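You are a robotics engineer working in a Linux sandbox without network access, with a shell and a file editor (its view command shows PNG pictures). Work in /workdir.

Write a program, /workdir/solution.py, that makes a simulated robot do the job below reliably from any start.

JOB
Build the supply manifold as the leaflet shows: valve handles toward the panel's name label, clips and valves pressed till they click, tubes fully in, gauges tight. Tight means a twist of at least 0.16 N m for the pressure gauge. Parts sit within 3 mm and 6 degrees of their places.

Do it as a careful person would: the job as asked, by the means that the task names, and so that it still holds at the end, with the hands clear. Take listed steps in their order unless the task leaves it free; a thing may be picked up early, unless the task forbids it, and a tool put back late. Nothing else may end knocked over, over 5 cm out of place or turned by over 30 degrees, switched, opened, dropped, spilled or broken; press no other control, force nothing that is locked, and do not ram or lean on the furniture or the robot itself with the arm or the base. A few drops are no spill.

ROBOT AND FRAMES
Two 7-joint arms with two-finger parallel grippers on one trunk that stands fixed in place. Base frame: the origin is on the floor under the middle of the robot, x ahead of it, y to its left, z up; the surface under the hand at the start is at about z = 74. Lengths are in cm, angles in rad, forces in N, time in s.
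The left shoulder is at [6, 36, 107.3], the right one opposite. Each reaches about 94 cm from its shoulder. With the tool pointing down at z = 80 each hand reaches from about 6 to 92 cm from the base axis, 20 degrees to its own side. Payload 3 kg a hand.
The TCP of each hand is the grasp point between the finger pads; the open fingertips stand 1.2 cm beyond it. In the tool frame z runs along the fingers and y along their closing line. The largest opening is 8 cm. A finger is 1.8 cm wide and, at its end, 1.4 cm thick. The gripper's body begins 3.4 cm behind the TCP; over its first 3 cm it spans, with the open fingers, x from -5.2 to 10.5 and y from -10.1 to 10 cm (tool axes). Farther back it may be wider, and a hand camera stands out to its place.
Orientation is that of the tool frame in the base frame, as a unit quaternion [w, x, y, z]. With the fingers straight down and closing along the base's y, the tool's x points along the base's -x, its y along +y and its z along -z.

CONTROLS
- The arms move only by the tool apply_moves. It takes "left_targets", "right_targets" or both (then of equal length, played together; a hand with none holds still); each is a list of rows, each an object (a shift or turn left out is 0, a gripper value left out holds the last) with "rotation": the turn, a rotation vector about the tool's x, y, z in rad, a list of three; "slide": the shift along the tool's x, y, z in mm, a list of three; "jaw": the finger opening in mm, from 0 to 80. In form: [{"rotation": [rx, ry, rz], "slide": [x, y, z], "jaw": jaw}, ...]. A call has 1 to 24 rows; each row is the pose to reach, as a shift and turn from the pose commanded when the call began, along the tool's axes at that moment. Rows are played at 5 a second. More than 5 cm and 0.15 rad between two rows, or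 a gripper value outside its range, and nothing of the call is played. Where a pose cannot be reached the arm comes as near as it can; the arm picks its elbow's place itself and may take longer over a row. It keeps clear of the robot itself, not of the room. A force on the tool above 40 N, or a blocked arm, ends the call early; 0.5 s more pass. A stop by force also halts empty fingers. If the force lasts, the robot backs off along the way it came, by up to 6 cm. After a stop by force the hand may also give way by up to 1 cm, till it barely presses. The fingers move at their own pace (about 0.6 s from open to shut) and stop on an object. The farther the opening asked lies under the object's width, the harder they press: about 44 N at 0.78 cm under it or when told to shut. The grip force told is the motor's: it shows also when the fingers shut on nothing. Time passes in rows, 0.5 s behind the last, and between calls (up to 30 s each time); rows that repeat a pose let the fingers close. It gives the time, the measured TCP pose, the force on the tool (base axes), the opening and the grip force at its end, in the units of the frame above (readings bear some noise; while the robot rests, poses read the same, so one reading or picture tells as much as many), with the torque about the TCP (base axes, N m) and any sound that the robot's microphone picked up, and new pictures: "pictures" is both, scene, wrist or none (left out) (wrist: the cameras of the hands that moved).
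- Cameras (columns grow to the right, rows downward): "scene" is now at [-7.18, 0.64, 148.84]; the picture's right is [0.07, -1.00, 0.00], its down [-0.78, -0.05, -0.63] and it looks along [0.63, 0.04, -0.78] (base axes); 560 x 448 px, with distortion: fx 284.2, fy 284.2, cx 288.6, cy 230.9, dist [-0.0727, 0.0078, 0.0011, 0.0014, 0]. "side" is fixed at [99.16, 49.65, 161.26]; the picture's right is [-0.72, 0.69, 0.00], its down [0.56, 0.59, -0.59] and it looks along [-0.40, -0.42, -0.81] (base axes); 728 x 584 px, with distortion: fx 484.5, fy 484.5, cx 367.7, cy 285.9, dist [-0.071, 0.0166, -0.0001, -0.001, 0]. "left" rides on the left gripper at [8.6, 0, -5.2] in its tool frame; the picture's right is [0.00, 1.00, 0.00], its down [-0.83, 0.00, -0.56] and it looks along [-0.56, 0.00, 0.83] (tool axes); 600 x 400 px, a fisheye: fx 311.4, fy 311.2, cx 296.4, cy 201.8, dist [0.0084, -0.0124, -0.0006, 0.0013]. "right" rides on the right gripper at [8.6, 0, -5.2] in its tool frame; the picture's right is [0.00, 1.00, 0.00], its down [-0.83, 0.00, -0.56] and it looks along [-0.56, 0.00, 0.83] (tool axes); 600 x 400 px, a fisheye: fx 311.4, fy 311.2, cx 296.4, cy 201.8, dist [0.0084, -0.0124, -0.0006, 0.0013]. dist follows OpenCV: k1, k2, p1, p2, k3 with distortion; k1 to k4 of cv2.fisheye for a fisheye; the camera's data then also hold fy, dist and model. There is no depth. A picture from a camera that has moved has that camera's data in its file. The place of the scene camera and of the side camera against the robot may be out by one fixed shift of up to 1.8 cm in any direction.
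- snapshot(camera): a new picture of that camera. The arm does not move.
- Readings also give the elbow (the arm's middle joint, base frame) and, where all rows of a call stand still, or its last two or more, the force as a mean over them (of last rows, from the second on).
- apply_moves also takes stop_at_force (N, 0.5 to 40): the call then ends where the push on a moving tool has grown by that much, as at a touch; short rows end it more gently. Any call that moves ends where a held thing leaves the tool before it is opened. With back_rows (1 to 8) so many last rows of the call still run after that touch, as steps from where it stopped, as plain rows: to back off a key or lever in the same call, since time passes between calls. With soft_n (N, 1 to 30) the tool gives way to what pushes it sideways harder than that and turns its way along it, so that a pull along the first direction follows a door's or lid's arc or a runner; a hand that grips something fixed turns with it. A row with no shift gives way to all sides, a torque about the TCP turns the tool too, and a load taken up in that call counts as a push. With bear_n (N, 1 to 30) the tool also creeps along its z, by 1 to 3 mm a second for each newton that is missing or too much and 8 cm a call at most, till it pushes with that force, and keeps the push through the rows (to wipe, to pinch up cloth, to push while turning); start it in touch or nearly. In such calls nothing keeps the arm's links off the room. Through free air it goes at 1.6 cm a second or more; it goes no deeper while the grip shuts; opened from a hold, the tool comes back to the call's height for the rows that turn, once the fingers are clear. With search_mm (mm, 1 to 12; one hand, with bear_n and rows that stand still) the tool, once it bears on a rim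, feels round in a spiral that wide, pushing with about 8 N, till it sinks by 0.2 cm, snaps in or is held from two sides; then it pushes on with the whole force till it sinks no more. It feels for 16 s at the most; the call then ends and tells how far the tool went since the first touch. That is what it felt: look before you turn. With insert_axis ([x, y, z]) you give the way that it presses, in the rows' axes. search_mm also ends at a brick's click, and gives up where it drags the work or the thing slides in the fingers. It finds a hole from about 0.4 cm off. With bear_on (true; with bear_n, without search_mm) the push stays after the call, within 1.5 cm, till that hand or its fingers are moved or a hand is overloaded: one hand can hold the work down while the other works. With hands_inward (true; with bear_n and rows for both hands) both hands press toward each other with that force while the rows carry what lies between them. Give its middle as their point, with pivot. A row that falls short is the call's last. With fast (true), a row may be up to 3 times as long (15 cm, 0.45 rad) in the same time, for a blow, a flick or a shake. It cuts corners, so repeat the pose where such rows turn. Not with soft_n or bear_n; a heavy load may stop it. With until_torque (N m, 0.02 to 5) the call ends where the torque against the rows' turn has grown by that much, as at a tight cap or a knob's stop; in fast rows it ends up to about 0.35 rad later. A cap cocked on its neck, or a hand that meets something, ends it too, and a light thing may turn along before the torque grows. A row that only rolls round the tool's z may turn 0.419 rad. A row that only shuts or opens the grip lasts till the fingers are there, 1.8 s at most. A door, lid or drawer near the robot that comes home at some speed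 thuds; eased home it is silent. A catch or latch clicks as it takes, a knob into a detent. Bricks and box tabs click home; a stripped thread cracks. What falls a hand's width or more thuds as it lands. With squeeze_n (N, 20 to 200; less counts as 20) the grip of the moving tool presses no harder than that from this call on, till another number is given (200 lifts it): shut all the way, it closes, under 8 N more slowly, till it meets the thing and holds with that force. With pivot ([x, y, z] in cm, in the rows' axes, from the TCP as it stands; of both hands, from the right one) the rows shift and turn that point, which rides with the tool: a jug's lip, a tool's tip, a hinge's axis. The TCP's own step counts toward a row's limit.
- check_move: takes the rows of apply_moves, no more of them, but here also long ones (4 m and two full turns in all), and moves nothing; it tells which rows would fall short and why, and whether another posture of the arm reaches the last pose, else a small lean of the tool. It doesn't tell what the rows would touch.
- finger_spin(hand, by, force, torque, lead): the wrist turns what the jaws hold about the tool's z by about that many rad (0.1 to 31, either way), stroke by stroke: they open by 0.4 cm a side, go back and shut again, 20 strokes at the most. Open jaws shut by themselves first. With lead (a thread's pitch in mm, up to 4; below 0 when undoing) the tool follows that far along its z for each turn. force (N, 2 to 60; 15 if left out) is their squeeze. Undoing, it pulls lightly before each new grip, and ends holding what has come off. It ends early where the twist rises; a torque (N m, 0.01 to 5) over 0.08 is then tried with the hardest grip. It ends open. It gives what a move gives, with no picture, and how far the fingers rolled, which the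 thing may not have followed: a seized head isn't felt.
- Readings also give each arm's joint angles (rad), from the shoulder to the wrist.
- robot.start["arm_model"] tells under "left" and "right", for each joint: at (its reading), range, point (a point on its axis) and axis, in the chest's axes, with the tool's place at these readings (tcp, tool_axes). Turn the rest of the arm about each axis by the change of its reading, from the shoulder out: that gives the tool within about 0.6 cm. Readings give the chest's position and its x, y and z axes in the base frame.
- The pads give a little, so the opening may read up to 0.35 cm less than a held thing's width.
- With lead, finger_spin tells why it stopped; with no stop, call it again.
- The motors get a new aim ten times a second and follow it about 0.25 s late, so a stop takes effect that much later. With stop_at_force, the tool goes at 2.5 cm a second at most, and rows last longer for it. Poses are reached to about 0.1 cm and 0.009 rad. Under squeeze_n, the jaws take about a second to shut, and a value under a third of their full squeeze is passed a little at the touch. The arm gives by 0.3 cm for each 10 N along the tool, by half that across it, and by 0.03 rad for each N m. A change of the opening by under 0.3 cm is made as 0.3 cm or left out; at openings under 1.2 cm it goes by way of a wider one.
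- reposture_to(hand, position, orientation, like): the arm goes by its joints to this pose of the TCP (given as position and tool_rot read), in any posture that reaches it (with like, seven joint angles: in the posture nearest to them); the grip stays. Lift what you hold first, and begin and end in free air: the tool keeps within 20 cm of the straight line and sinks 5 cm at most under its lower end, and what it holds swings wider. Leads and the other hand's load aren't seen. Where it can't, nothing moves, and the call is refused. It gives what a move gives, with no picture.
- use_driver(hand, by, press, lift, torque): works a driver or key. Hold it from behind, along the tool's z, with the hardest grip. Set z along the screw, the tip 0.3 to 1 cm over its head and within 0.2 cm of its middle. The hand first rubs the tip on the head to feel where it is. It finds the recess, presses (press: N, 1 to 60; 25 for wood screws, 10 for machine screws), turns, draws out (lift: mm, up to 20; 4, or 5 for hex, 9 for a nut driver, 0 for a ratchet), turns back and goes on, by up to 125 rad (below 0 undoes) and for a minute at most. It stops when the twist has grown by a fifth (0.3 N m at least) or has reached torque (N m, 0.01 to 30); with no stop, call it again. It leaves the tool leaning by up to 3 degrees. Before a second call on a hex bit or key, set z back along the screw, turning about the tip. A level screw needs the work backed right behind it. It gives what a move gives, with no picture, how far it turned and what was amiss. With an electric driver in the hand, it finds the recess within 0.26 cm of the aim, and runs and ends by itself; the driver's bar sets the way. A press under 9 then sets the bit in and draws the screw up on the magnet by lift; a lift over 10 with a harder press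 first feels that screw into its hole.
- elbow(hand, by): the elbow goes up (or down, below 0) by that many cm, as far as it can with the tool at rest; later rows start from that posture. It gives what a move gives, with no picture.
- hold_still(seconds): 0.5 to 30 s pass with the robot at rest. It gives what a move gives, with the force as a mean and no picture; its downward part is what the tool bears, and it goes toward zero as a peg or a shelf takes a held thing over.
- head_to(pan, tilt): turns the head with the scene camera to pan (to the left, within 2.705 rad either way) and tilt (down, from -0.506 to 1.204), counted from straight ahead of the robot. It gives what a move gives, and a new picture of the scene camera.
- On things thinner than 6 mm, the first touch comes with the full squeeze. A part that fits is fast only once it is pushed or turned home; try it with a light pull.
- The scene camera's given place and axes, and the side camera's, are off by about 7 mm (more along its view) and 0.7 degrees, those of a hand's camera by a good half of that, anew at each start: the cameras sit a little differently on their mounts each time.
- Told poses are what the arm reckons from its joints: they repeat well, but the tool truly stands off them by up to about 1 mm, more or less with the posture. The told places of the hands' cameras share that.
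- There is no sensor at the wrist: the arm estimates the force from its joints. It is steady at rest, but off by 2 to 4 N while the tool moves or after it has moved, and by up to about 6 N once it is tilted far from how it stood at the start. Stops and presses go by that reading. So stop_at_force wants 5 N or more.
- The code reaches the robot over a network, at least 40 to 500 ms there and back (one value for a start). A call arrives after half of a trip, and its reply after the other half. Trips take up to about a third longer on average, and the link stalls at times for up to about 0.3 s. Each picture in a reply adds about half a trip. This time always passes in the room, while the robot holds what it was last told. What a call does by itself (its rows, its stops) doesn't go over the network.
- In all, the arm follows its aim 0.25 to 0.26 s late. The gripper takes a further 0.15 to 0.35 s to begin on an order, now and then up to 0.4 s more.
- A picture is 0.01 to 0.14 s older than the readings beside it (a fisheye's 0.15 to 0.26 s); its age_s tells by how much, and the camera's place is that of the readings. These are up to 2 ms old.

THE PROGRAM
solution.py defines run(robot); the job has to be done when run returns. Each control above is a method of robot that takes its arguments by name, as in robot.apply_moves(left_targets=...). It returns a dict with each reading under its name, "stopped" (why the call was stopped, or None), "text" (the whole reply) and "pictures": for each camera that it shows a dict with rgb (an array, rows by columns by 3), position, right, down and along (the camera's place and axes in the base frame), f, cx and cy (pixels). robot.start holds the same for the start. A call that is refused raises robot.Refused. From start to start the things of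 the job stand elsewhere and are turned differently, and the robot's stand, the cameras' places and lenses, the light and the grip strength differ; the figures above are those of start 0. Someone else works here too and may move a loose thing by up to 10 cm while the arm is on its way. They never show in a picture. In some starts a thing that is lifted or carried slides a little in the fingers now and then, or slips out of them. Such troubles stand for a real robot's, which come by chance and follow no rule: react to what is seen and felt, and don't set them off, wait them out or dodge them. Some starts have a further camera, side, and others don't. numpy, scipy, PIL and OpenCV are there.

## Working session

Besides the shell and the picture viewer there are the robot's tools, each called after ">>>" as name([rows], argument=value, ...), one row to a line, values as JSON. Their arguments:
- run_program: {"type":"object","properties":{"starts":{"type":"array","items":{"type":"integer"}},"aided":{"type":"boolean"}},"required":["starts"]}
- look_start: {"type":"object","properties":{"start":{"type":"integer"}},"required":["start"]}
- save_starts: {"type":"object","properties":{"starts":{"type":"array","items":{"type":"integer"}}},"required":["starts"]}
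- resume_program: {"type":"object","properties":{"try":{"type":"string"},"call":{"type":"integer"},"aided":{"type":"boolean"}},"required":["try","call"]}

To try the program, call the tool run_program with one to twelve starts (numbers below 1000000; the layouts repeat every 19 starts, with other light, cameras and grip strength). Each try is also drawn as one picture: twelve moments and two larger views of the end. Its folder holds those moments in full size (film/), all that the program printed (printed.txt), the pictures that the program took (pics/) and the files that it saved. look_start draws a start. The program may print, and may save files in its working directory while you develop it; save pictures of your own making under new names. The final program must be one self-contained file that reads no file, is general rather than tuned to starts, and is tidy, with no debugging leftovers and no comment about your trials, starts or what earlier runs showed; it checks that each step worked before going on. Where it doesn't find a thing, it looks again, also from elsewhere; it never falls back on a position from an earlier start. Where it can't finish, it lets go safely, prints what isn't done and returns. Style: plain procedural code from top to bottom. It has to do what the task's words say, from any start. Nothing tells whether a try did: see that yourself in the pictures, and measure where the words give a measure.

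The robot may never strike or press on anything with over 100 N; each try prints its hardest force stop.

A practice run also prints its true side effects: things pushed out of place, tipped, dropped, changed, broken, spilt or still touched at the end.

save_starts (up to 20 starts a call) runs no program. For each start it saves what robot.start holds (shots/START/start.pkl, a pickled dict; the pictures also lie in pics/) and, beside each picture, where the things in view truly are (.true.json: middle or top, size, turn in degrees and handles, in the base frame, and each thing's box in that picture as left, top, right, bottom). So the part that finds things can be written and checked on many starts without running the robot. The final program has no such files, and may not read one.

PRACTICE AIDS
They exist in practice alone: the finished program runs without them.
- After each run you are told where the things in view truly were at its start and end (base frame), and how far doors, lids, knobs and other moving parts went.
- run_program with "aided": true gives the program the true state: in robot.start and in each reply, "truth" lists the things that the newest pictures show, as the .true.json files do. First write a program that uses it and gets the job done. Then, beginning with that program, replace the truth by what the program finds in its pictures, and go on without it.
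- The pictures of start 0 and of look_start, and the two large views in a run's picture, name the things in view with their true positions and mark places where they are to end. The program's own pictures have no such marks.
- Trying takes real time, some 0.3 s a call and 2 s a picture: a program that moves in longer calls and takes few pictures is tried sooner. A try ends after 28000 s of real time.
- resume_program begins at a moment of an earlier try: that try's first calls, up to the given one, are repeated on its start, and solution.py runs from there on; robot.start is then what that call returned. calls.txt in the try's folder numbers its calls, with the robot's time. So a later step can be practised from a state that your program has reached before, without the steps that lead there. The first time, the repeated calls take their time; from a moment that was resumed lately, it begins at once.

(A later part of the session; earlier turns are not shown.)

```bash
cd /workdir && cat rep.py; grep -v '^  #' runs/027_start514/log.txt | cut -c1-260 | sed -n 1,140p
```

```text
"""offline replay helpers for executor runs"""
from lib import *
from crop import picfiles
def records(run):
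    out={}
    with open(f'/workdir/runs/{run}/views.pkl','rb') as f:
        while True:
            try: r=pickle.load(f); out[r['n']]=r
            except EOFError: return out
def things_of(light):
    out=[]
    for t in light:
        n=new_thing(t['kind'],t['colour'],t['pose']); vars(n).update(t); out.append(n)
    return out
def open_state(run,n=None):
    fs=sorted(glob.glob(f'/workdir/runs/{run}/state*.pkl')); f=[x for x in fs if n is None or int(x[-8:-4])<=n][-1:] or fs[:1]
    d=pickle.load(open(f[0],'rb')); vars(state).update(d); state.things=things_of(d['things']); state.panel=state.things[d['panel']]; state.lost=[]
    state.ground=(cv2.imdecode(d['ground'],-1)/100+70).astype(np.float32); state.steps=leaflet_steps()
    for s,i in zip(state.steps,d['parts']): s.part=None if i is None else state.things[i]
    state.holds={a:SimpleNamespace(**dict(h,thing=state.things[h['thing']])) for a,h in d['holds'].items()}
_cache={}
def view_at(run,n,world=True):
    """the view n; with world, also the state as it was when that was taken"""
    if run not in _cache: _cache[run]=records(run),picfiles(run)
    r=_cache[run][0][n]
    if world:
        open_state(run,n); state.things=things_of(r['things']); state.panel=[t for t in state.things if t.kind=='panel'][0]; state.mount=dict(r['mount'])
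        state.holds={a:SimpleNamespace(thing=state.things[i],grasp=g,width=w) for a,(i,g,w) in r['holds'].items()}
        state.reply={}
        for a,T in r['tool'].items():
            x,y,z,w=Rotation.from_matrix(T[:3,:3]).as_quat(); state.reply[a+'_position']=T[:3,3]; state.reply[a+'_tool_rot']=[w,x,y,z]
    v=new_view(r['arm'],load_pic(_cache[run][1][n]),r['hands'],[(state.things[i] if world else None,s) for i,s in r['loads']]); v.n=n
    return read_colours(v)
def flat(v,T,w,res):
    xs,ys=np.meshgrid(np.arange(-w*res,w*res+1)/res,-np.arange(-w*res,w*res+1)/res)
    P=place(T,np.stack([xs,ys,0*xs],-1).reshape(-1,3)).reshape(xs.shape+(3,)); c,r=project(v,P)
    return cv2.remap((v.rgb*state.gain[v.camera]).clip(0,255).astype(np.uint8),c.astype(np.float32),r.astype(np.float32),cv2.INTER_CUBIC)
def save(ims,cols,name='a',gamma=1.0):
    ims=list(ims)
    while len(ims)%cols: ims.append(0*ims[0])
    im=np.vstack([np.hstack(ims[i:i+cols]) for i in range(0,len(ims),cols)])
    cv2.imwrite(f'/workdir/v/{name}.png',(255*(im[...,::-1]/255)**gamma).astype(np.uint8))
import re
def at_checkpoint(run,n):
    """the state at a checkpoint, with the arms as the log has them"""
    R=records(run); view_at(run,max(k for k in R if k<=n+1)); open_state(run,n); state.clicks=0
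    for l in open(f'/workdir/runs/{run}/log.txt'):
        m=re.match(r'  #(\d+) [\d.]+ \w+ ([lr]) .* o=([\d.-]+) .* q=(\[.*?\])',l)
        if m and int(m[1])<=n:
            arm={'l':'left','r':'right'}[m[2]]; q=np.array(eval(m[4])); T=forward(arm,q[None])[0][0]; T[:3,3]=eval(re.search(r'p=(\[.*?\])',l)[1])
            x,y,z,w=Rotation.from_matrix(T[:3,:3]).as_quat()
            state.reply.update({arm+'_opening':float(m[3]),arm+'_joint angles':q,arm+'_position':T[:3,3],arm+'_tool_rot':[w,x,y,z]})
survey: cpu 37 lacking {}
   leaflet None [78.18  5.95 74.34] r[-0.7 29.7  2.8] 0.00
   panel None [56.96 -2.84 74.16] r[-0.1 -0.1  5. ] 0.90
   board None [ 55.26 -34.15  74.05] r[-0.2  0.1 81.9] 0.80
   board None [57.61 31.26 73.99] r[-0.  -0.1 76.3] 0.66
   header red [55.49 42.83 76.31] r[ -0.4  -0.1 147.6] 0.66
   header blue [ 54.04 -42.89  76.41] r[ 0.   0.1 -8.1] 0.58
   tube red [53.26 28.24 78.64] r[ -0.1  -0.  172.8] 0.86
   tube red [60.06 26.57 78.66] r[   0.2   -0.1 -158.4] 0.82
   tube blue [ 52.38 -29.7   78.64] r[  0.2  -0.2 -43.2] 0.82
   tube red [46.45 29.88 78.66] r[ -0.1   0.1 172.8] 0.80
   tube blue [ 45.44 -28.7   78.63] r[  0.   -0.1 -43.2] 0.81
   tube blue [ 59.29 -30.68  78.64] r[ -0.3   0.  158.4] 0.78
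   gauge None [ 67.68 -27.03  77.03] r[  -0.1    0.1 -104.5] 0.85
   gauge None [63.2  30.63 76.96] r[  -0.2   -0.  -104.5] 0.79
   valve blue [ 51.52 -35.64  77.81] r[  0.1  -0.1 -98.4] 0.83
   valve blue [ 58.45 -36.63  77.81] r[  0.1  -0.  -98.1] 0.81
   valve red [56.7  20.6  76.27] r[-59.   83.8  84.8] 0.75
   valve red [44.03 22.34 76.28] r[34.  85.6 38.8] 0.77
   valve blue [ 49.   -22.83  76.3 ] r[ 65.5 -65.3  39.7] 0.71
   valve red [41.85 36.82 75.3 ] r[ 49.6 -79.6  52.4] 0.67
   clip None [64.4  19.42 75.46] r[  0.   -0.  -27.6] 0.96
   clip None [ 56.3  -24.71  75.5 ] r[ 0.1  0.1 28.3] 0.94
   clip None [ 40.25 -20.67  74.9 ] r[ 16.1  88.9 -16.1] 0.92
   clip None [72.51 30.33 75.46] r[ 0.2 -0.  33.2] 0.90
 mounts ['[ 0.45 -0.01  0.17] r[ 0.2 -0.1  0.5]', '[ 0.12 -0.09  0.19] r[-0.4 -0.1 -0. ]', '[0. 0. 0.] r[0. 0. 0.]']
== checkpoint 69
plan_step: 0.4s cost 1.3 header at [55.49 42.83 76.31] r[ -0.4  -0.1 147.6] left w2.90 grasp [-0.3  0.   0.8] r[180.   0.   0.] lean 0 way None mounting True goal [56.52  2.15 78.43] r[-0.1 -0.1  5. ]
astray: h0.61/200 t0.86/39 t0.84/26 t0.85/41 g0.78/39 v0.85/33 v0.57/39 v0.62/78 c0.80/6 c0.91/25 | [0.02 0.04 0.04] r[ 0.3 -0.3 -0. ]
astray: h0.61/167 t0.92/42 t0.93/15 g0.87/7 v0.80/31 v0.52/65 c0.54/4 | [-0.14  0.    0.01] r[-0.1  0.4 -0. ]
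fit_held: header sup 0.75 moved in tool [-0.13  0.06  0.06] r[-1.5 -0.2  0.3] now [55.52 42.88 80.35] r[ -0.9  -2.1 147.4] T[err [-0.28  0.12  0.  ] dyaw -1 tilt 2/0 z 81.5]
leave_edge: 22 from edge, went [0. 0. 0.]
pick: DONE
fit_panel: sup 0.86/181 moved [ 0.12 -0.05 -0.14] r[ 0.1  0.1 -0.2]
fit_held: header sup 0.77 moved in tool [ 0.17 -0.03  0.  ] r[ 0.7  0.2 -0.1] now [56.6   2.2  91.51] r[ 0.7 -0.3  5. ] T[err [-0.    0.02  0.04] dyaw 0 tilt 1/2 z 92.7]
fit_panel: sup 0.82/165 moved [-0.03 -0.01  0.01] r[ 0.   0.  -0.1]
fit_held: header sup 0.80 moved in tool [-0.04 -0.02  0.02] r[-0.  -0.2 -0. ] now [56.64  2.13 82.7 ] r[-0.2  0.   5.1] T[err [-0.05 -0.04  0.05] dyaw 0 tilt 0/1 z 83.9]
fit_panel: sup 0.82/166 moved [ 0.01 -0.01 -0.01] r[ 0. -0.  0.]
fit_held: header sup 0.78 moved in tool [-0.02  0.01  0.02] r[0.6 0.1 0. ] now [56.68  2.07 82.64] r[0.4 0.  4.6] T[err [-0.13  0.03  0.11] dyaw -0 tilt 0/1 z 83.9]
fit_panel: sup 0.83/168 moved [ 0.03 -0.01  0.01] r[-0.  0. -0.]
fit_held: header sup 0.83 moved in tool [ 0.03  0.01 -0.02] r[-0.7 -0.  -0. ] now [56.71  2.08 82.78] r[-0.2  0.   4.6] T[err [-0.09  0.01  0.07] dyaw -0 tilt 0/1 z 84.0]
line_up: DONE
fit_held: header sup 0.78 moved in tool [ 0.   -0.01  0.03] r[-0.3  1.9  0.1] now [56.63  2.09 78.71] r[-0.6 -2.2  4.8] T[err [-0.01 -0.    0.04] dyaw -0 tilt 2/2 z 79.9]
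fit_panel: sup 0.87/272 moved [0.01 0.05 0.03] r[-0.  -0.1  0.3]
sits_on_seat: True sup 0.58/187 off [ 0.05 -0.04 -0.01] r[ 0.2 -0.2 -0. ] T[err [ 0.21 -0.02 -0.02] dyaw -0 tilt 0/0 z 79.5] panel T[err [ 0.2  -0.06  0.01] dyaw -0 tilt 0/0 z 77.4]
mount: DONE header off seat [0. 0. 0.] r[0. 0. 0.] in panel [-0.    5.    4.28] r[0. 0. 0.] t=157.7
== checkpoint 94
plan_step: 0.2s cost 6.5 header at [ 54.04 -42.89  76.41] r[ 0.   0.1 -8.1] right w2.90 grasp [4.34 0.   1.26] r[  -0. -165.   -0.] lean 15 way None mounting True goal [57.43 -6.65 78.34] r[-0.  -0.1  4.9]
astray: h0.61/167 t0.76/41 t0.23/5 t0.93/43 g0.89/46 v0.75/70 v0.81/73 v0.68/61 c0.96/31 | [-0.02 -0.07  0.04] r[-0.3  0.1  0.4]
astray: h0.80/150 t0.56/24 t0.81/44 g0.87/61 v0.73/105 v0.83/126 c0.95/23 | [0.02 0.14 0.02] r[ 0.2  0.2 -0.4]
fit_held: header sup 0.78 moved in tool [0.01 0.05 0.04] r[ 0.1 -0.1  0.1] now [ 54.09 -42.74  80.43] r[-0.2 -0.3 -8. ] T[err [ 0.04  0.06 -0.07] dyaw 0 tilt 0/0 z 81.5]
leave_edge: 20 from edge, went [0. 0. 0.]
pick: DONE
fit_panel: sup 0.88/89 moved [-0.13  0.19 -0.04] r[ 0.  0. -0.]
fit_held: header sup 0.75 moved in tool [ 0.    0.01 -0.01] r[ 0.  -0.6  0.1] now [57.45 -6.63 91.54] r[-0.  -0.3  4.8] T[err [-0.05  0.07 -0.  ] dyaw -0 tilt 0/0 z 92.7]
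fit_panel: sup 0.86/127 moved [-0.08 -0.12  0.07] r[-0.  0.  0.]
fit_held: header sup 0.75 moved in tool [ 0.02 -0.02 -0.  ] r[-0.1  0.1 -0. ] now [57.33 -6.54 82.67] r[-0.  -0.3  4.8] T[err [-0.02  0.06 -0.02] dyaw -0 tilt 0/0 z 83.8]
fit_panel: sup 0.87/130 moved [0.01 0.01 0.  ] r[-0.  0.  0.]
fit_held: header sup 0.76 moved in tool [-0.01 -0.   -0.  ] r[0.1 0.  0.1] now [57.18 -6.55 82.77] r[0.  0.2 5.2] T[err [ 0.02  0.05 -0.01] dyaw 0 tilt 0/0 z 83.9]
line_up: DONE
fit_held: header sup 0.70 moved in tool [-0.01 -0.    0.01] r[-0.1 -0.5 -0. ] now [57.22 -6.57 78.33] r[-0.   0.   5.1] T[err [-0.03  0.02  0.01] dyaw 0 tilt 0/0 z 79.5]
fit_panel: sup 0.91/192 moved [-0.01 -0.01 -0.04] r[ 0. -0. -0.]
sits_on_seat: True sup 0.76/154 off [-0.01  0.02 -0.03] r[-0.4  0.5  0.3] T[err [ 0.    0.03 -0.04] dyaw 0 tilt 1/0 z 79.5] panel T[err [-0.02 -0.01  0.01] dyaw -0 tilt 0/0 z 77.4]
mount: DONE header off seat [0. 0. 0.] r[0. 0. 0.] in panel [-0.   -3.8   4.28] r[0. 0. 0.] t=198.6
== checkpoint 116
plan_step: 1.3s cost 1.2 clip at [64.4  19.42 75.46] r[  0.   -0.  -27.6] left w5.80 grasp [ 0.45 -0.    0.8 ] r[  -0. -180.   -0.] lean 0 way None mounting True goal [44.29  1.11 80.38] r[-0. -0.  5.]
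astray: t0.82/62 g0.91/64 v0.80/91 c0.95/43 c0.94/35 | [0.05 0.07 0.02] r[-0.   0.  -0.1]
astray: t0.67/71 g0.74/28 v0.75/118 c0.98/70 c0.94/48 | [-0.01  0.03 -0.01] r[0.  0.1 0.1]
fit_held: clip sup 0.91 moved in tool [0.   0.07 0.05] r[-0.   0.9 -0. ] now [64.42 19.57 79.44] r[  0.4   0.8 -27.5] T[err [-0.07  0.12  0.06] dyaw -0 tilt 1/0 z 79.5]
leave_edge: 30 from edge, went [0. 0. 0.]
pick: DONE
fit_panel: sup 0.87/124 moved [ 0.16 -0.17 -0.01] r[-0.   0.  -0.4]
fit_held: clip sup 0.45 moved in tool [-0. -0. -0.] r[-0. -0. -0.] now [44.25  1.07 84.38] r[-0.1 -0.2  4.9] T[err [-0.05  0.03  0.02] dyaw 180 tilt 0/1 z 84.4]
fit_panel: sup 0.88/99 moved [0.  0.1 0. ] r[0.  0.  0.4]
fit_held: clip sup 0.70 moved in tool [ 0.19 -0.07 -0.  ] r[-0.9 -1.1 -0.8] now [44.69  1.14 81.9 ] r[-1.   0.9  5.7] T[err [ 0.09 -0.04  0.  ] dyaw -179 tilt 1/1 z 81.9]
fit_panel: sup 0.86/95 moved [ 0.03  0.01 -0.04] r[ 0.1 -0.   0.1]
fit_held: clip sup 0.58 moved in tool [-0.01  0.03  0.08] r[0.9 0.9 0.8] now [44.44  0.96 81.82] r[ 1.1 -0.4  4.1] T[err [ 0.14 -0.05  0.08] dyaw -180 tilt 1/1 z 81.9]
fit_panel: sup 0.92/90 moved [-0.02 -0.04  0.04] r[-0.1  0.  -0.1]
fit_held: clip sup 0.64 moved in tool [ 0.01  0.01 -0.05] r[-0.1 -0.6  0. ] now [44.44  1.03 81.83] r[-0.1  0.2  4.8] T[err [ 0.14 -0.02  0.07] dyaw 180 tilt 0/0 z 81.9]
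line_up: DONE
fit_held: clip sup 0.58 moved in tool [-0.03 -0.01 -0.02] r[0.3 0.9 0.1] now [44.41  1.05 80.4 ] r[ 0.  -0.8  4.7] T[err [ 0.11 -0.04 -0.  ] dyaw 180 tilt 1/0 z 80.4]
fit_panel: sup 0.88/107 moved [ 0.06  0.01 -0.  ] r[-0.  -0.  -0.1]
sits_on_seat: True sup 0.92/68 off [-0.04 -0.   -0.03] r[ 0.3 -1.1 -0.4] T[err [ 0.19  0.02 -0.05] dyaw 180 tilt 1/0 z 80.4] panel T[err [ 0.22 -0.09 -0.01] dyaw -0 tilt 0/0 z 77.4]
mount: DONE clip off seat [0. 0. 0.] r[0. 0. 0.] in panel [-12.2    5.     6.33] r[0. 0. 0.] t=241.6
== checkpoint 143
plan_step: 1.3s cost 1.8 clip at [72.51 30.33 75.46] r[ 0.2 -0.  33.2] left w1.80 grasp [-0.   0.   0.8] r[127.3 127.3   0. ] lean 0 way None mounting True goal [68.83  3.16 80.37] r[-0.  0.  5.]
astray: t0.95/30 t0.80/45 g0.84/65 v0.61/50 c0.79/42 | [0.04 0.1  0.03] r[ 0.7 -2.1 -0. ]
astray: t0.32/2 g0.82/83 v0.87/14 c0.81/68 | [-0.08  0.03  0.04] r[-0.6  2.7 -0.4]
fit_held: clip sup 0.86 moved in tool [-0.01  0.07  0.05] r[ 0.2 -1.   0.7] now [72.5  30.45 79.45] r[-0.2  0.2 32.4] T[err [-0.02  0.11  0.05] dyaw 179 tilt 0/0 z 79.5]
leave_edge: 39 from edge, went [0. 0. 0.]
pick: DONE
fit_panel: sup 0.86/137 moved [-0.02  0.14 -0.01] r[ 0.  -0.1  0.1]
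fit_held: clip sup 0.83 moved in tool [0.08 0.03 0.2 ] r[-0.4  0.1 -0.4] now [68.84  3.26 84.27] r[-0.3 -0.1  5.3] T[err [ 0.05  0.14 -0.07] dyaw 179 tilt 0/1 z 84.2]
fit_panel: sup 0.88/117 moved [-0.01  0.01  0.01] r[-0.  -0.  -0.1]
fit_held: clip sup 0.86 moved in tool [-0.06 -0.01  0.01] r[-0.2 -0.1 -0.1] now [68.82  3.24 81.94] r[ 0.  -0.4  5.4] T[err [ 0.03  0.13 -0.04] dyaw 179 tilt 0/0 z 81.9]
fit_panel: sup 0.90/114 moved [ 0.02 -0.03 -0.  ] r[0. 0. 0.]
fit_held: clip sup 0.86 moved in tool [-0.    0.02 -0.02] r[ 0.1 -0.1  0. ] now [68.82  3.33 81.81] r[-0.1 -0.3  4.9] T[err [ 0.02  0.12 -0.01] dyaw 180 tilt 0/0 z 81.8]
fit_panel: sup 0.91/117 moved [-0.01  0.02  0.  ] r[ 0. -0.  0.]
fit_held: clip sup 0.85 moved in tool [ 0.03 -0.02 -0.  ] r[-0.  -0.   0.1] now [68.8   3.27 81.92] r[0.1 0.2 4.8] T[err [-0.04  0.1  -0.02] dyaw 180 tilt 0/1 z 81.9]
line_up: DONE
fit_held: clip sup 0.79 moved in tool [-0.01  0.02 -0.04] r[0.6 0.4 0. ] now [68.72  3.25 80.48] r[ 0.  -0.3  4.9] T[err [ 0.04  0.13 -0.08] dyaw 180 tilt 0/0 z 80.4]
fit_panel: sup 0.86/157 moved [-0.01  0.02 -0.  ] r[-0.  0. -0.]
sits_on_seat: True sup 0.82/67 off [-0.01  0.    0.07] r[ 0.2 -0.3  0. ] T[err [0.19 0.1  0.05] dyaw -180 tilt 0/0 z 80.4] panel T[err [ 0.18  0.06 -0.01] dyaw -0 tilt 0/0 z 77.4]
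mount: DONE clip off seat [0. 0. 0.] r[0. 0. 0.] in panel [12.2   5.    6.33] r[0. 0. 0.] t=287.2
== checkpoint 177
plan_step: 1.3s cost 8.6 clip at [ 56.3  -24.71  75.5 ] r[ 0.1  0.1 28.3] left w1.80 grasp [-0.    0.26  0.97] r[ 119.3 -119.3   15.7] lean 15 way None mounting False goal [49.   15.   74.59] r[ -0.    0.  163.3]
astray: t0.53/53 t0.72/45 t0.98/57 g0.81/57 v0.79/71 v0.84/50 v0.69/87 c0.85/41 c0.87/30 | [0.11 0.01 0.01] r[-0.1 -0.1  0.2]
astray: t0.62/74 t0.80/29 t0.69/75 g0.89/84 v0.88/92 v0.75/3 v0.73/65 c0.97/69 c0.51/20 | [-0.05 -0.02  0.  ] r[-0.1 -0.  -0.1]
fit_held: clip sup 0.94 moved in tool [-0.01 -0.05  0.03] r[0.2 0.2 0.3] now [ 56.4  -24.71  79.46] r[-0.1 -0.2 28. ] T?
leave_edge: 22 from edge, went [0. 0. 0.]
pick: DONE
fit_held: clip sup 0.80 moved in tool [ 0.03  0.14 -0.03] r[-0.2 -1.2  0. ] now [49.15 14.99 78.45] r[  0.    1.8 163.1] T?
astray: c0.88/69 | [ 0.05 -0.04 -0.02] r[ 0.4 -0.2 -0.1]
set_down: DONE
== checkpoint 199
plan_step: 1.0s cost 2.1 clip at [49.1  14.89 74.59] r[  0.   -0.1 162.9] right w5.80 grasp [ 0. -0.  1.] r[-180.    0.    0.] lean 0 way None mounting True goal [45.25 -7.58 80.36] r[ 0. -0.  5.]
astray: t0.80/45 t0.89/38 t0.78/49 g0.73/35 v0.70/72 v0.77/84 v0.53/19 c0.93/42 | [-0.08  0.    0.  ] r[-0.1  0.   0.3]
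astray: t0.94/34 t0.95/30 t0.86/9 g0.87/37 v0.81/39 v0.74/127 c0.92/69 | [-0.07  0.01  0.  ] r[-0.   0.  -0.2]
fit_held: clip sup 0.97 moved in tool [0.01 0.03 0.03] r[-0.2  1.   0. ] now [48.96 14.91 78.6 ] r[  1.2  -0.5 163.4] T?
leave_edge: 15 from edge, went [0. 0. 0.]
pick: DONE
fit_panel: sup 0.86/126 moved [-0.22 -0.21  0.03] r[-0.   0.1 -0.1]
fit_held: clip sup 0.45 moved in tool [ 0. -0. -0.] r[ 0.  0. -0.] now [45.33 -7.61 84.42] r[-0.   0.3  5.1] T?
fit_panel: sup 0.85/117 moved [ 0.   -0.03 -0.01] r[-0. -0.  0.]
fit_held: clip sup 0.73 moved in tool [ 0.1  -0.01  0.08] r[0.6 1.  0.6] now [45.17 -7.69 81.82] r[ 0.6 -1.2  4.5] T?
fit_panel: sup 0.84/117 moved [-0.    0.01 -0.01] r[ 0.  0. -0.]
fit_held: clip sup 0.72 moved in tool [ 0.18 -0.06 -0.04] r[-0.2  1.6 -0.3] now [45.26 -7.79 81.99] r[ 0.1 -1.7  5.2] DOUBT T?
!! travel: no clear way for the left hand
side_views: 2
fit_panel: sup 0.83/408 moved [0.11 0.1  0.04] r[ 0.  -0.1  0. ]
fit_held: clip sup 0.71 moved in tool [ 0.07 -0.01 -0.01] r[0.1 1.  0.2] now [45.29 -7.75 81.97] r[ 0.2 -2.3  5. ] T?
fit_panel: sup 0.83/103 moved [-0.08 -0.1  -0.04] r[-0.   0.1 -0. ]
fit_held: clip sup 0.45 moved in tool [-0. -0. -0.] r[ 0. -0.  0.] now [45.17 -7.75 81.93] r[-0.2 -0.1  5. ] T?
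fit_panel: sup 0.87/103 moved [-0.02  0.01  0.01] r[0. 0. 0.]
fit_held: clip sup 0.45 moved in tool [-0. -0. -0.] r[0. 0. 0.] now [45.13 -7.76 81.88] r[-0.2 -0.1  4.6] T?
line_up: DONE
fit_held: clip sup 0.52 moved in tool [-0.18  0.    0.  ] r[-0.   2.5  0.3] now [45.33 -7.65 80.62] r[ 0.7 -3.2  4.4] T?
fit_panel: sup 0.81/98 moved [ 0.01 -0.01 -0.01] r[ 0.  -0.   0.1]
sits_on_seat: True sup 0.61/65 off [-0.    0.02  0.01] r[ 0.1 -3.   0.1] T? panel T[err [ 0.   -0.18  0.01] dyaw -0 tilt 0/0 z 77.4]
mount: DONE clip off seat [0. 0. 0.] r[0. 0. 0.] in panel [-12.2   -3.8    6.33] r[0. 0. 0.] t=389.3
```

```bash
cd /workdir && grep -v '^  #' runs/027_start514/log.txt | cut -c1-230 | sed -n 141,330p | grep -v 'fit_panel' | head -150
```

```text
== checkpoint 238
plan_step: 0.7s cost 7.3 clip at [ 40.25 -20.67  74.9 ] r[ 16.1  88.9 -16.1] left w5.80 grasp [-1.37  0.   -0.57] r[ 68.9  -0.  166.3] lean 45 way ('[-0.  0.  1.] r[-127.3  127.3   -0. ]', 1.8) mounting True goal [69.39 -5.71 80.3
astray: t0.89/40 t0.72/46 t0.90/16 v0.84/58 v0.74/27 v0.88/76 c0.69/38 | [ 0.2  -0.07  0.  ] r[-0.   0.1 -1. ]
astray: t0.63/6 t0.81/52 v0.71/2 v0.90/111 c0.78/66 | [-0.06  0.01 -0.01] r[-0.1 -0.2  1.1]
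fit_held: clip sup 0.91 moved in tool [-0.07 -0.01  0.  ] r[0.3 0.5 0.1] now [ 40.33 -20.65  78.88] r[ 16.2  88.3 -15.8] T?
leave_edge: 21 from edge, went [14.4  0.   2.4]
pick: DONE
handover left [64.27  9.43 94.17] r[ 56.9  32.7 -90.1] take [-0.  0.  1.] r[-127.3  127.3   -0. ] 1.8000000000000005 1.6954535
fit_held: clip sup 0.86 moved in tool [-0.04 -0.01 -0.15] r[-0.4 -0.5 -0.3] now [64.3   9.58 94.14] r[ 57.1  33.2 -90.3] T?
fit_held: clip sup 0.76 moved in tool [ 0.1   0.04 -0.03] r[0.3 0.4 0.2] now [64.25  9.6  94.26] r[ 57.   33.6 -90.5] T?
hand_over: DONE
fit_held: clip sup 0.81 moved in tool [-0.04  0.03 -0.01] r[-0.1 -0.5  0.3] now [69.34 -5.71 84.44] r[0.5 0.4 4.8] T?
fit_held: clip sup 0.72 moved in tool [-0.02 -0.01 -0.01] r[0.6 0.5 0.2] now [69.32 -5.54 81.87] r[-0.5 -0.7  4.6] T?
fit_held: clip sup 0.71 moved in tool [ 0.03 -0.01  0.02] r[-0.3  0.  -0.1] now [69.22 -5.56 82.  ] r[-0.5  0.   5.2] T?
fit_held: clip sup 0.67 moved in tool [-0.02  0.01 -0.01] r[-0.1 -0.   0. ] now [69.31 -5.53 81.96] r[0.1 0.  5.2] T?
line_up: DONE
fit_held: clip sup 0.59 moved in tool [ 0.01 -0.01 -0.02] r[-0.4  0.2  0.4] now [69.27 -5.52 80.41] r[0.2 0.1 4.5] T?
sits_on_seat: True sup 0.80/67 off [-0.05  0.   -0.01] r[-0.4 -0.2 -0.1] T? panel T[err [-0.07 -0.02  0.03] dyaw -0 tilt 0/0 z 77.4]
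!! mount: the clip does not click, so it has to be turned over
!! advance: the clip does not click, so it has to be turned over
== checkpoint 291
plan_step: 0.7s cost 5.4 clip at [69.25 -5.55 80.42] r[ -7.6 179.5  -0.6] left w1.80 grasp [-0.   0.  -0.8] r[ 0. -0. 90.] lean 0 way ('[-0.    0.    0.35] r[  0. 180.   0.]', 3.0) mounting True goal [69.31 -5.55 80.43] r[-0.  -0.
astray: g0.89/35 v0.78/41 c0.72/43 | [0.33 0.01 0.01] r[-0.2 -0.8  0.1]
astray: g0.93/36 v0.55/44 c0.93/68 | [-0.11  0.1   0.19] r[ 2.8  1.7 -0.5]
fit_held: clip sup 0.87 moved in tool [-0.09  0.09  0.17] r[-0.  -2.1 -0.2] now [69.67 -5.53 84.45] r[   7.7 -179.7   -0.1] T?
leave_edge: 36 from edge, went [0. 0. 0.]
pick: DONE
handover left [63.6  -1.58 97.81] r[ 63.2 -72.4  69.6] take [-0.    0.    0.35] r[  0. 180.   0.] 5.8 2.9443111
fit_held: clip sup 0.88 moved in tool [ 0.01 -0.05 -0.1 ] r[ 0.4  0.1 -0.2] now [63.59 -1.52 97.86] r[ 63.1 -72.1  69.1] T?
fit_held: clip sup 0.74 moved in tool [-0.12 -0.   -0.05] r[-0.  -0.1  0.1] now [63.58 -1.5  98.02] r[ 63.6 -72.2  69. ] T?
hand_over: DONE
fit_held: clip sup 0.54 moved in tool [-0.05  0.   -0.02] r[ 0.2 -0.2  0.2] now [69.32 -5.67 84.49] r[-0.2 -0.2  4.7] T?
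fit_held: clip sup 0.44 moved in tool [ 0.16 -0.01  0.17] r[  0.3 -17.4   0.1] now [69.31 -5.43 81.81] r[  0.3 -17.6   4.6] DOUBT T?
!! travel: no clear way for the left hand
!! travel: no clear way for the left hand
!! travel: no clear way for the left hand
side_views: 1
fit_held: clip sup 0.58 moved in tool [-0.08 -0.    0.01] r[ 0.  -0.7 -0.4] now [69.34 -5.45 81.77] r[  0.3 -18.    4.8] T?
fit_held: clip sup 0.90 moved in tool [-0.56 -0.    0.16] r[-0.8  4.4 -0.4] now [69.85 -5.34 81.56] r[1.  4.2 5.2] DOUBT T?
!! travel: no clear way for the left hand
!! travel: no clear way for the left hand
!! travel: no clear way for the left hand
!! travel: no clear way for the left hand
!! travel: no clear way for the left hand
side_views: 1
fit_held: clip sup 0.85 moved in tool [ 0.18 -0.   -0.11] r[-0.5  5.3 -0.9] now [69.66 -5.37 81.7 ] r[1.5 9.3 6. ] T?
fit_held: clip sup 0.65 moved in tool [-0.13  0.   -0.  ] r[ 0.3  0.7 -0.3] now [69.61 -5.49 81.86] r[-0.7  1.   5.3] T?
fit_held: clip sup 0.67 moved in tool [-0.02  0.    0.01] r[0.2 0.4 0.6] now [69.32 -5.4  81.99] r[-0.3  0.1  4.4] T?
line_up: DONE
fit_held: clip sup 0.90 moved in tool [ 0.27 -0.    0.02] r[-0.5 -1.3  0.1] now [68.18 -5.44 80.37] r[ 0.3 -1.7  4.2] T?
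sits_on_seat: False sup 0.95/68 off [-1.41  0.21 -0.03] r[-0.5 -1.4 -1.5] T? panel T[err [-0.01  0.08  0.04] dyaw -0 tilt 0/0 z 77.4]
sits_on_seat: False sup 0.87/187 off [-1.47  0.21 -0.07] r[-0.  -0.9 -1.3] T? panel T[err [ 0.   -0.02  0.07] dyaw -0 tilt 0/0 z 77.4]
!! mount: the clip does not sit as it should
!! advance: the clip does not sit as it should
== checkpoint 362
plan_step: 0.4s cost 1.3 clip at [67.9  -5.48 80.38] r[-0.  -1.   3.6] right w5.80 grasp [-0.    0.    0.35] r[  0. 180.   0.] lean 1 way None mounting True goal [69.38 -5.56 80.46] r[-0.1 -0.   4.9]
astray: t0.57/12 g0.84/43 c0.84/43 | [0.05 0.05 0.02] r[-0.3  1.7 -0. ]
astray: g0.57/13 c0.77/70 | [-0.05 -0.01 -0.04] r[-0.2  1.1 -0.4]
!! pick: the right hand did not get to its aim (stopped in row 7 (right hand): the held thing left the tool; the commanded pose is now the measured one)
!! advance: the right hand did not get to its aim (stopped in row 7 (right hand): the held thing left the tool; the commanded pose is now the measured one)
astray: t0.95/54 t0.96/56 t0.78/102 t0.91/25 t0.68/55 t0.75/88 g0.85/143 g0.81/70 v0.72/68 v0.73/67 v0.68/137 v0.50/68 v0.67/155 v0.72/24 | [-0.04 -0.12  0.  ] r[0.  0.1 0. ] [-0.06 -0.11 -0.01] r[ 0.   0.1 -0. ] [-0.08 -0.01  0. 
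astray:  | 
astray: t0.85/488 t0.87/471 t0.82/471 t0.81/451 t0.82/469 t0.85/499 g0.84/624 g0.79/519 v0.82/666 v0.81/680 v0.74/867 v0.70/781 v0.70/889 v0.69/637 | [ 0.05  0.12 -0.03] r[ 0.  -0.2 -0. ] [ 0.07  0.11 -0.02] r[-0.1 -0.2  0. ] [ 0.
astray: c0.38/132 | [-0.14  0.03  0.46] r[-33.6   1.6  -2.8]
search: lacking {}
== checkpoint 452
plan_step: 0.3s cost 3.1 clip at [ 65.77 -71.32  74.59] r[  0.   -0.  -90.3] right w5.80 grasp [0.71 0.   0.97] r[  -0. -165.   -0.] lean 15 way None mounting True goal [69.46 -5.59 80.49] r[-0.1 -0.1  5. ]
astray: c0.56/40 | [ 0.21  0.   -0.  ] r[-0.   0.   0.5]
astray: c0.25/69 | [0.13 0.12 0.  ] r[ 0.  -0.  -2.2] GONE [('clip', array([ 66.1, -71.2,  74.6]))]
!! pick: a clip is no longer where it was
!! advance: a clip is no longer where it was
astray: t0.72/26 t0.86/23 t0.68/36 g0.84/80 v0.73/103 v0.77/121 v0.06/1 v0.74/33 | [0. 0. 0.] r[0. 0. 0.] [0. 0. 0.] r[0. 0. 0.] [ 0.15 -0.07  0.01] r[-0.1  0.3  0. ] [0. 0. 0.] r[0. 0. 0.] [0.16 0.   0.02] r[0.  0.1 0. ] [ 0.15 -
astray: c0.45/37 | [-0.41  0.02 -0.34] r[  0.5 -38.4  -0.5]
search: lacking {}
== checkpoint 468
plan_step: 0.3s cost 1.9 clip at [ 35.92 -51.18  74.59] r[  0.   -0.  179.8] right w5.80 grasp [-0.26  0.    0.97] r[178.5   0.   23.5] lean 15 way None mounting True goal [69.74 -5.5  80.33] r[0.  0.  5.9]
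astray: t0.75/20 t0.84/32 v0.74/3 c0.03/40 | [ 0.05  0.09 -0.  ] r[-0.  -0.   6.4] GONE [('clip', array([ 36. , -51.1,  74.6]))]
!! pick: a clip is no longer where it was
!! advance: a clip is no longer where it was
astray: t0.90/121 t0.87/138 t0.88/88 g0.81/66 v0.80/194 v0.82/184 v0.73/132 | [0. 0. 0.] r[0. 0. 0.] [0. 0. 0.] r[0. 0. 0.] [-0.06 -0.01 -0.  ] r[ 0.1 -0.3 -0. ] [0. 0. 0.] r[0. 0. 0.] [-0.05 -0.08 -0.01] r[-0.  -0.2 -0. ] [-0.07 
astray: c0.41/117 | [-0.19  0.12  0.48] r[-33.3   0.6  -0.3]
search: lacking {}
== checkpoint 485
plan_step: 0.3s cost 1.3 clip at [ 47.12 -71.28  74.59] r[  0.   -0.  -90.4] right w1.80 grasp [ 0. -0.  1.] r[ 127.3 -127.3   -0. ] lean 0 way None mounting True goal [69.67 -5.66 80.36] r[-0.   0.   4.4]
astray: c0.40/43 | [-0.38 -0.15 -0.  ] r[-0.   0.   2.8]
astray: c0.40/68 | [ 0.08  0.09 -0.01] r[-0.  -0.  -3.5]
!! pick: the right fingers did not close on the clip as they should
!! advance: the right fingers did not close on the clip as they should
astray: t0.93/35 t0.88/35 t0.92/47 g0.85/75 v0.83/80 v0.80/154 v0.70/48 | [0. 0. 0.] r[0. 0. 0.] [0. 0. 0.] r[0. 0. 0.] [-0.   -0.01 -0.  ] r[-0.   0.2  0. ] [0. 0. 0.] r[0. 0. 0.] [-0.01 -0.05  0.01] r[0.1 0.2 0. ] [0.01 0.   0. 
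astray: c0.66/14 | [-0. -0.  0.] r[ 0.  -0.  -0.1]
search: lacking {}
== checkpoint 504
plan_step: 0.4s cost 4.0 clip at [67.94 -7.34 80.33] r[-6.2 -2.6 -1.3] right w5.80 grasp [-0.   0.   0.8] r[180.   0.   0.] lean 7 way None mounting True goal [69.86 -5.69 80.33] r[ 0.  -0.   3.4]
astray: t0.70/26 t0.73/25 g0.85/43 v0.66/34 c0.42/42 | [-0.41  0.13  0.02] r[4.1 1.8 9. ]
astray: t0.47/7 t0.70/32 g0.87/57 v0.00/0 c0.47/69 | [-0.01  0.13 -0.02] r[ 1.9 -0.9 -0.3]
!! pick: the right hand did not get to its aim (stopped in row 10 (right hand): the force on the tool changed by as much as was asked; the commanded pose now lies on the row's line, as far along as the tool got)
!! advance: the right hand did not get to its aim (stopped in row 10 (right hand): the force on the tool changed by as much as was asked; the commanded pose now lies on the row's line, as far along as the tool got)
astray: t0.96/47 t0.94/49 t0.79/111 t0.92/28 t0.66/53 t0.71/93 g0.87/170 g0.78/65 v0.74/93 v0.77/101 v0.69/128 v0.52/67 v0.68/150 v0.71/25 | [ 0.02 -0.01  0.03] r[-0.   0.1  0. ] [ 0.01 -0.05  0.03] r[0.1 0.2 0. ] [-0.18  0.14  0.
astray:  | 
astray: t0.85/490 t0.87/471 t0.84/471 t0.81/455 t0.82/469 t0.85/497 g0.85/624 g0.78/519 v0.81/663 v0.80/683 v0.74/869 v0.69/780 v0.69/883 v0.70/640 | [-0.02  0.01 -0.03] r[-0.1 -0.1 -0. ] [-0.    0.05 -0.03] r[-0.2 -0.3  0. ] [ 0.
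astray: c0.40/134 | [-0.01  0.29  0.71] r[-33.4   0.8  -1.1]
search: lacking {}
== checkpoint 593
plan_step: 0.7s cost 8.3 clip at [ 67.6  -71.28  74.59] r[  0.   -0.  -90.1] right w5.80 grasp [1.06 0.   0.97] r[  -0. -165.   -0.] lean 15 way None mounting False goal [49.   15.   74.59] r[ -0.   -0.  -45.1]
astray: c0.54/41 | [ 0.11 -0.02  0.  ] r[0.  0.  0.1]
astray: c0.26/70 | [ 0.15  0.06 -0.  ] r[-0.   0.   0.3] GONE [('clip', array([ 67.9, -71.2,  74.6]))]
!! pick: a clip is no longer where it was
!! advance: a clip is no longer where it was
astray: t0.75/31 t0.84/21 t0.69/32 g0.83/74 v0.75/93 v0.76/129 v0.16/1 v0.75/32 | [0. 0. 0.] r[0. 0. 0.] [0. 0. 0.] r[0. 0. 0.] [0.11 0.01 0.01] r[-0.   0.2  0. ] [0. 0. 0.] r[0. 0. 0.] [0.1  0.04 0.02] r[0.  0.1 0. ] [0.1  0.04 0
astray: c0.42/36 | [ 0.22 -0.06  0.41] r[ 0.5 17.7 -0.8]
search: lacking {}
== checkpoint 609
plan_step: 0.3s cost 2.3 clip at [ 35.71 -50.35  74.59] r[  -0.    -0.  -179.5] right w1.80 grasp [0.   0.26 0.97] r[119.3 119.3 -15.7] lean 15 way None mounting True goal [69.48 -5.14 80.33] r[0.  0.  6.1]
astray: t0.85/17 t0.64/9 v0.78/54 v0.80/44 c0.33/45 | [-0.15 -0.07  0.  ] r[ 0.  -0.  -0.4] GONE [('clip', array([ 35.6, -50.4,  74.6]))]
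!! pick: a clip is no longer where it was
!! advance: a clip is no longer where it was
astray: t0.58/1 t0.90/143 t0.86/125 t0.88/111 g0.78/66 g0.29/1 v0.83/280 v0.79/157 v0.63/5 v0.74/162 | [0. 0. 0.] r[0. 0. 0.] [ 0.08 -0.01  0.03] r[0.1 0.3 0. ] [-0.04 -0.04 -0.01] r[ 0.1 -0.3 -0. ] [0. 0. 0.] r[0. 0. 0.] [-0.03 -
astray: c0.45/42 | [0.07 0.52 1.22] r[-43.2   2.7  -2.6]
search: lacking {}
== checkpoint 628
plan_step: 0.7s cost 6.2 clip at [ 62.57 -71.07  74.9 ] r[-69.5 -69.1 -69.6] right w5.80 grasp [ 1.14  0.   -0.4 ] r[-90.   -0.  155.9] lean 30 way ('[-0.   0.   0.8] r[-127.3  127.3   -0. ]', 2.7) mounting True goal [69.64 -5.53 
astray: c0.05/47 | [0.15 0.09 0.  ] r[0.  0.  2.2] GONE [('clip', array([ 62.7, -71. ,  74.9]))]
!! pick: a clip is no longer where it was
!! advance: a clip is no longer where it was
astray: t0.78/43 t0.86/54 t0.78/60 g0.81/101 v0.75/169 v0.79/161 v0.00/0 v0.68/51 | [0. 0. 0.] r[0. 0. 0.] [0. 0. 0.] r[0. 0. 0.] [ 0.07 -0.07  0.01] r[-0.1  0.2  0. ] [0. 0. 0.] r[0. 0. 0.] [ 0.11 -0.1   0.01] r[0.  0.2 0. ] [ 0.
astray: c0.37/40 | [-0.53  0.13 -0.87] r[ 0.1 13.9 -0. ]
search: lacking {}
== checkpoint 646
plan_step: 0.3s cost 2.0 clip at [ 35.9  -55.78  74.59] r[  0.   -0.  179.8] right w1.80 grasp [-0.    0.26  0.97] r[119.3 119.3 -15.7] lean 15 way None mounting True goal [69.69 -5.68 80.33] r[-0.  0.  5.]
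astray: v0.80/48 c0.37/45 | [-0.34  0.1  -0.  ] r[-0.  -0.   0.6]
astray: v0.69/22 c0.14/67 | [-0.13  0.25  0.  ] r[-0.   0.  -1.6] GONE [('clip', array([ 35.4, -55.4,  74.6]))]
!! pick: a clip is no longer where it was
!! advance: a clip is no longer where it was
astray: t0.00/0 t0.91/122 t0.87/111 t0.94/97 g0.82/72 v0.82/264 v0.83/214 v0.36/2 v0.73/104 | [0. 0. 0.] r[0. 0. 0.] [-0. -0.  0.] r[ 0.  0. -0.] [-0.08  0.01  0.01] r[ 0.  -0.1 -0. ] [0. 0. 0.] r[0. 0. 0.] [-0.09  0.05 -0.01] r[-
astray: c0.40/22 | [-0.07 -0.21 -2.28] r[-20.8  26.4   0. ]
search: lacking {}
== checkpoint 666
plan_step: 0.5s cost 6.8 clip at [ 65.68 -71.4   74.9 ] r[-63.3 -72.9 -63.3] right w5.80 grasp [ 1.49  0.   -0.4 ] r[-90.   -0.  155.9] lean 30 way ('[-0.   0.   0.8] r[127.3 127.3   0. ]', 2.7) mounting True goal [69.71 -5.64 80.
astray: c0.36/48 | [ 0.05 -0.63 -0.  ] r[-0.   0.  -8.4]
astray: c0.28/69 | [-0.1  -0.29 -0.  ] r[ 0. -0. -0.] GONE [('clip', array([ 65.6, -72.3,  74.9]))]
!! pick: a clip is no longer where it was
!! advance: a clip is no longer where it was
astray: t0.76/44 t0.84/44 t0.72/55 g0.83/107 v0.76/148 v0.77/161 v0.12/0 v0.66/51 | [0. 0. 0.] r[0. 0. 0.] [0. 0. 0.] r[0. 0. 0.] [ 0.07 -0.05 -0.  ] r[-0.   0.1  0. ] [0. 0. 0.] r[0. 0. 0.] [ 0.05 -0.04  0.01] r[0.  0.1 0. ] [ 0.
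astray: c0.38/37 | [-0.57  0.19 -0.6 ] r[ -2.2 -34.1   0.6]
search: lacking {}
== checkpoint 686
plan_step: 0.3s cost 2.2 clip at [ 35.9  -51.21  74.6 ] r[ -0.   -0.  179.4] right w1.80 grasp [-0.    0.26  0.97] r[119.3 119.3 -15.7] lean 15 way None mounting True goal [69.68 -5.48 80.34] r[-0.   0.   5.6]
astray: t0.81/15 t0.62/8 v0.74/53 v0.77/43 c0.34/45 | [-0.31  0.   -0.01] r[-0.  -0.   0.5] GONE [('clip', array([ 35.6, -51.2,  74.6]))]
!! pick: a clip is no longer where it was
!! advance: a clip is no longer where it was
```

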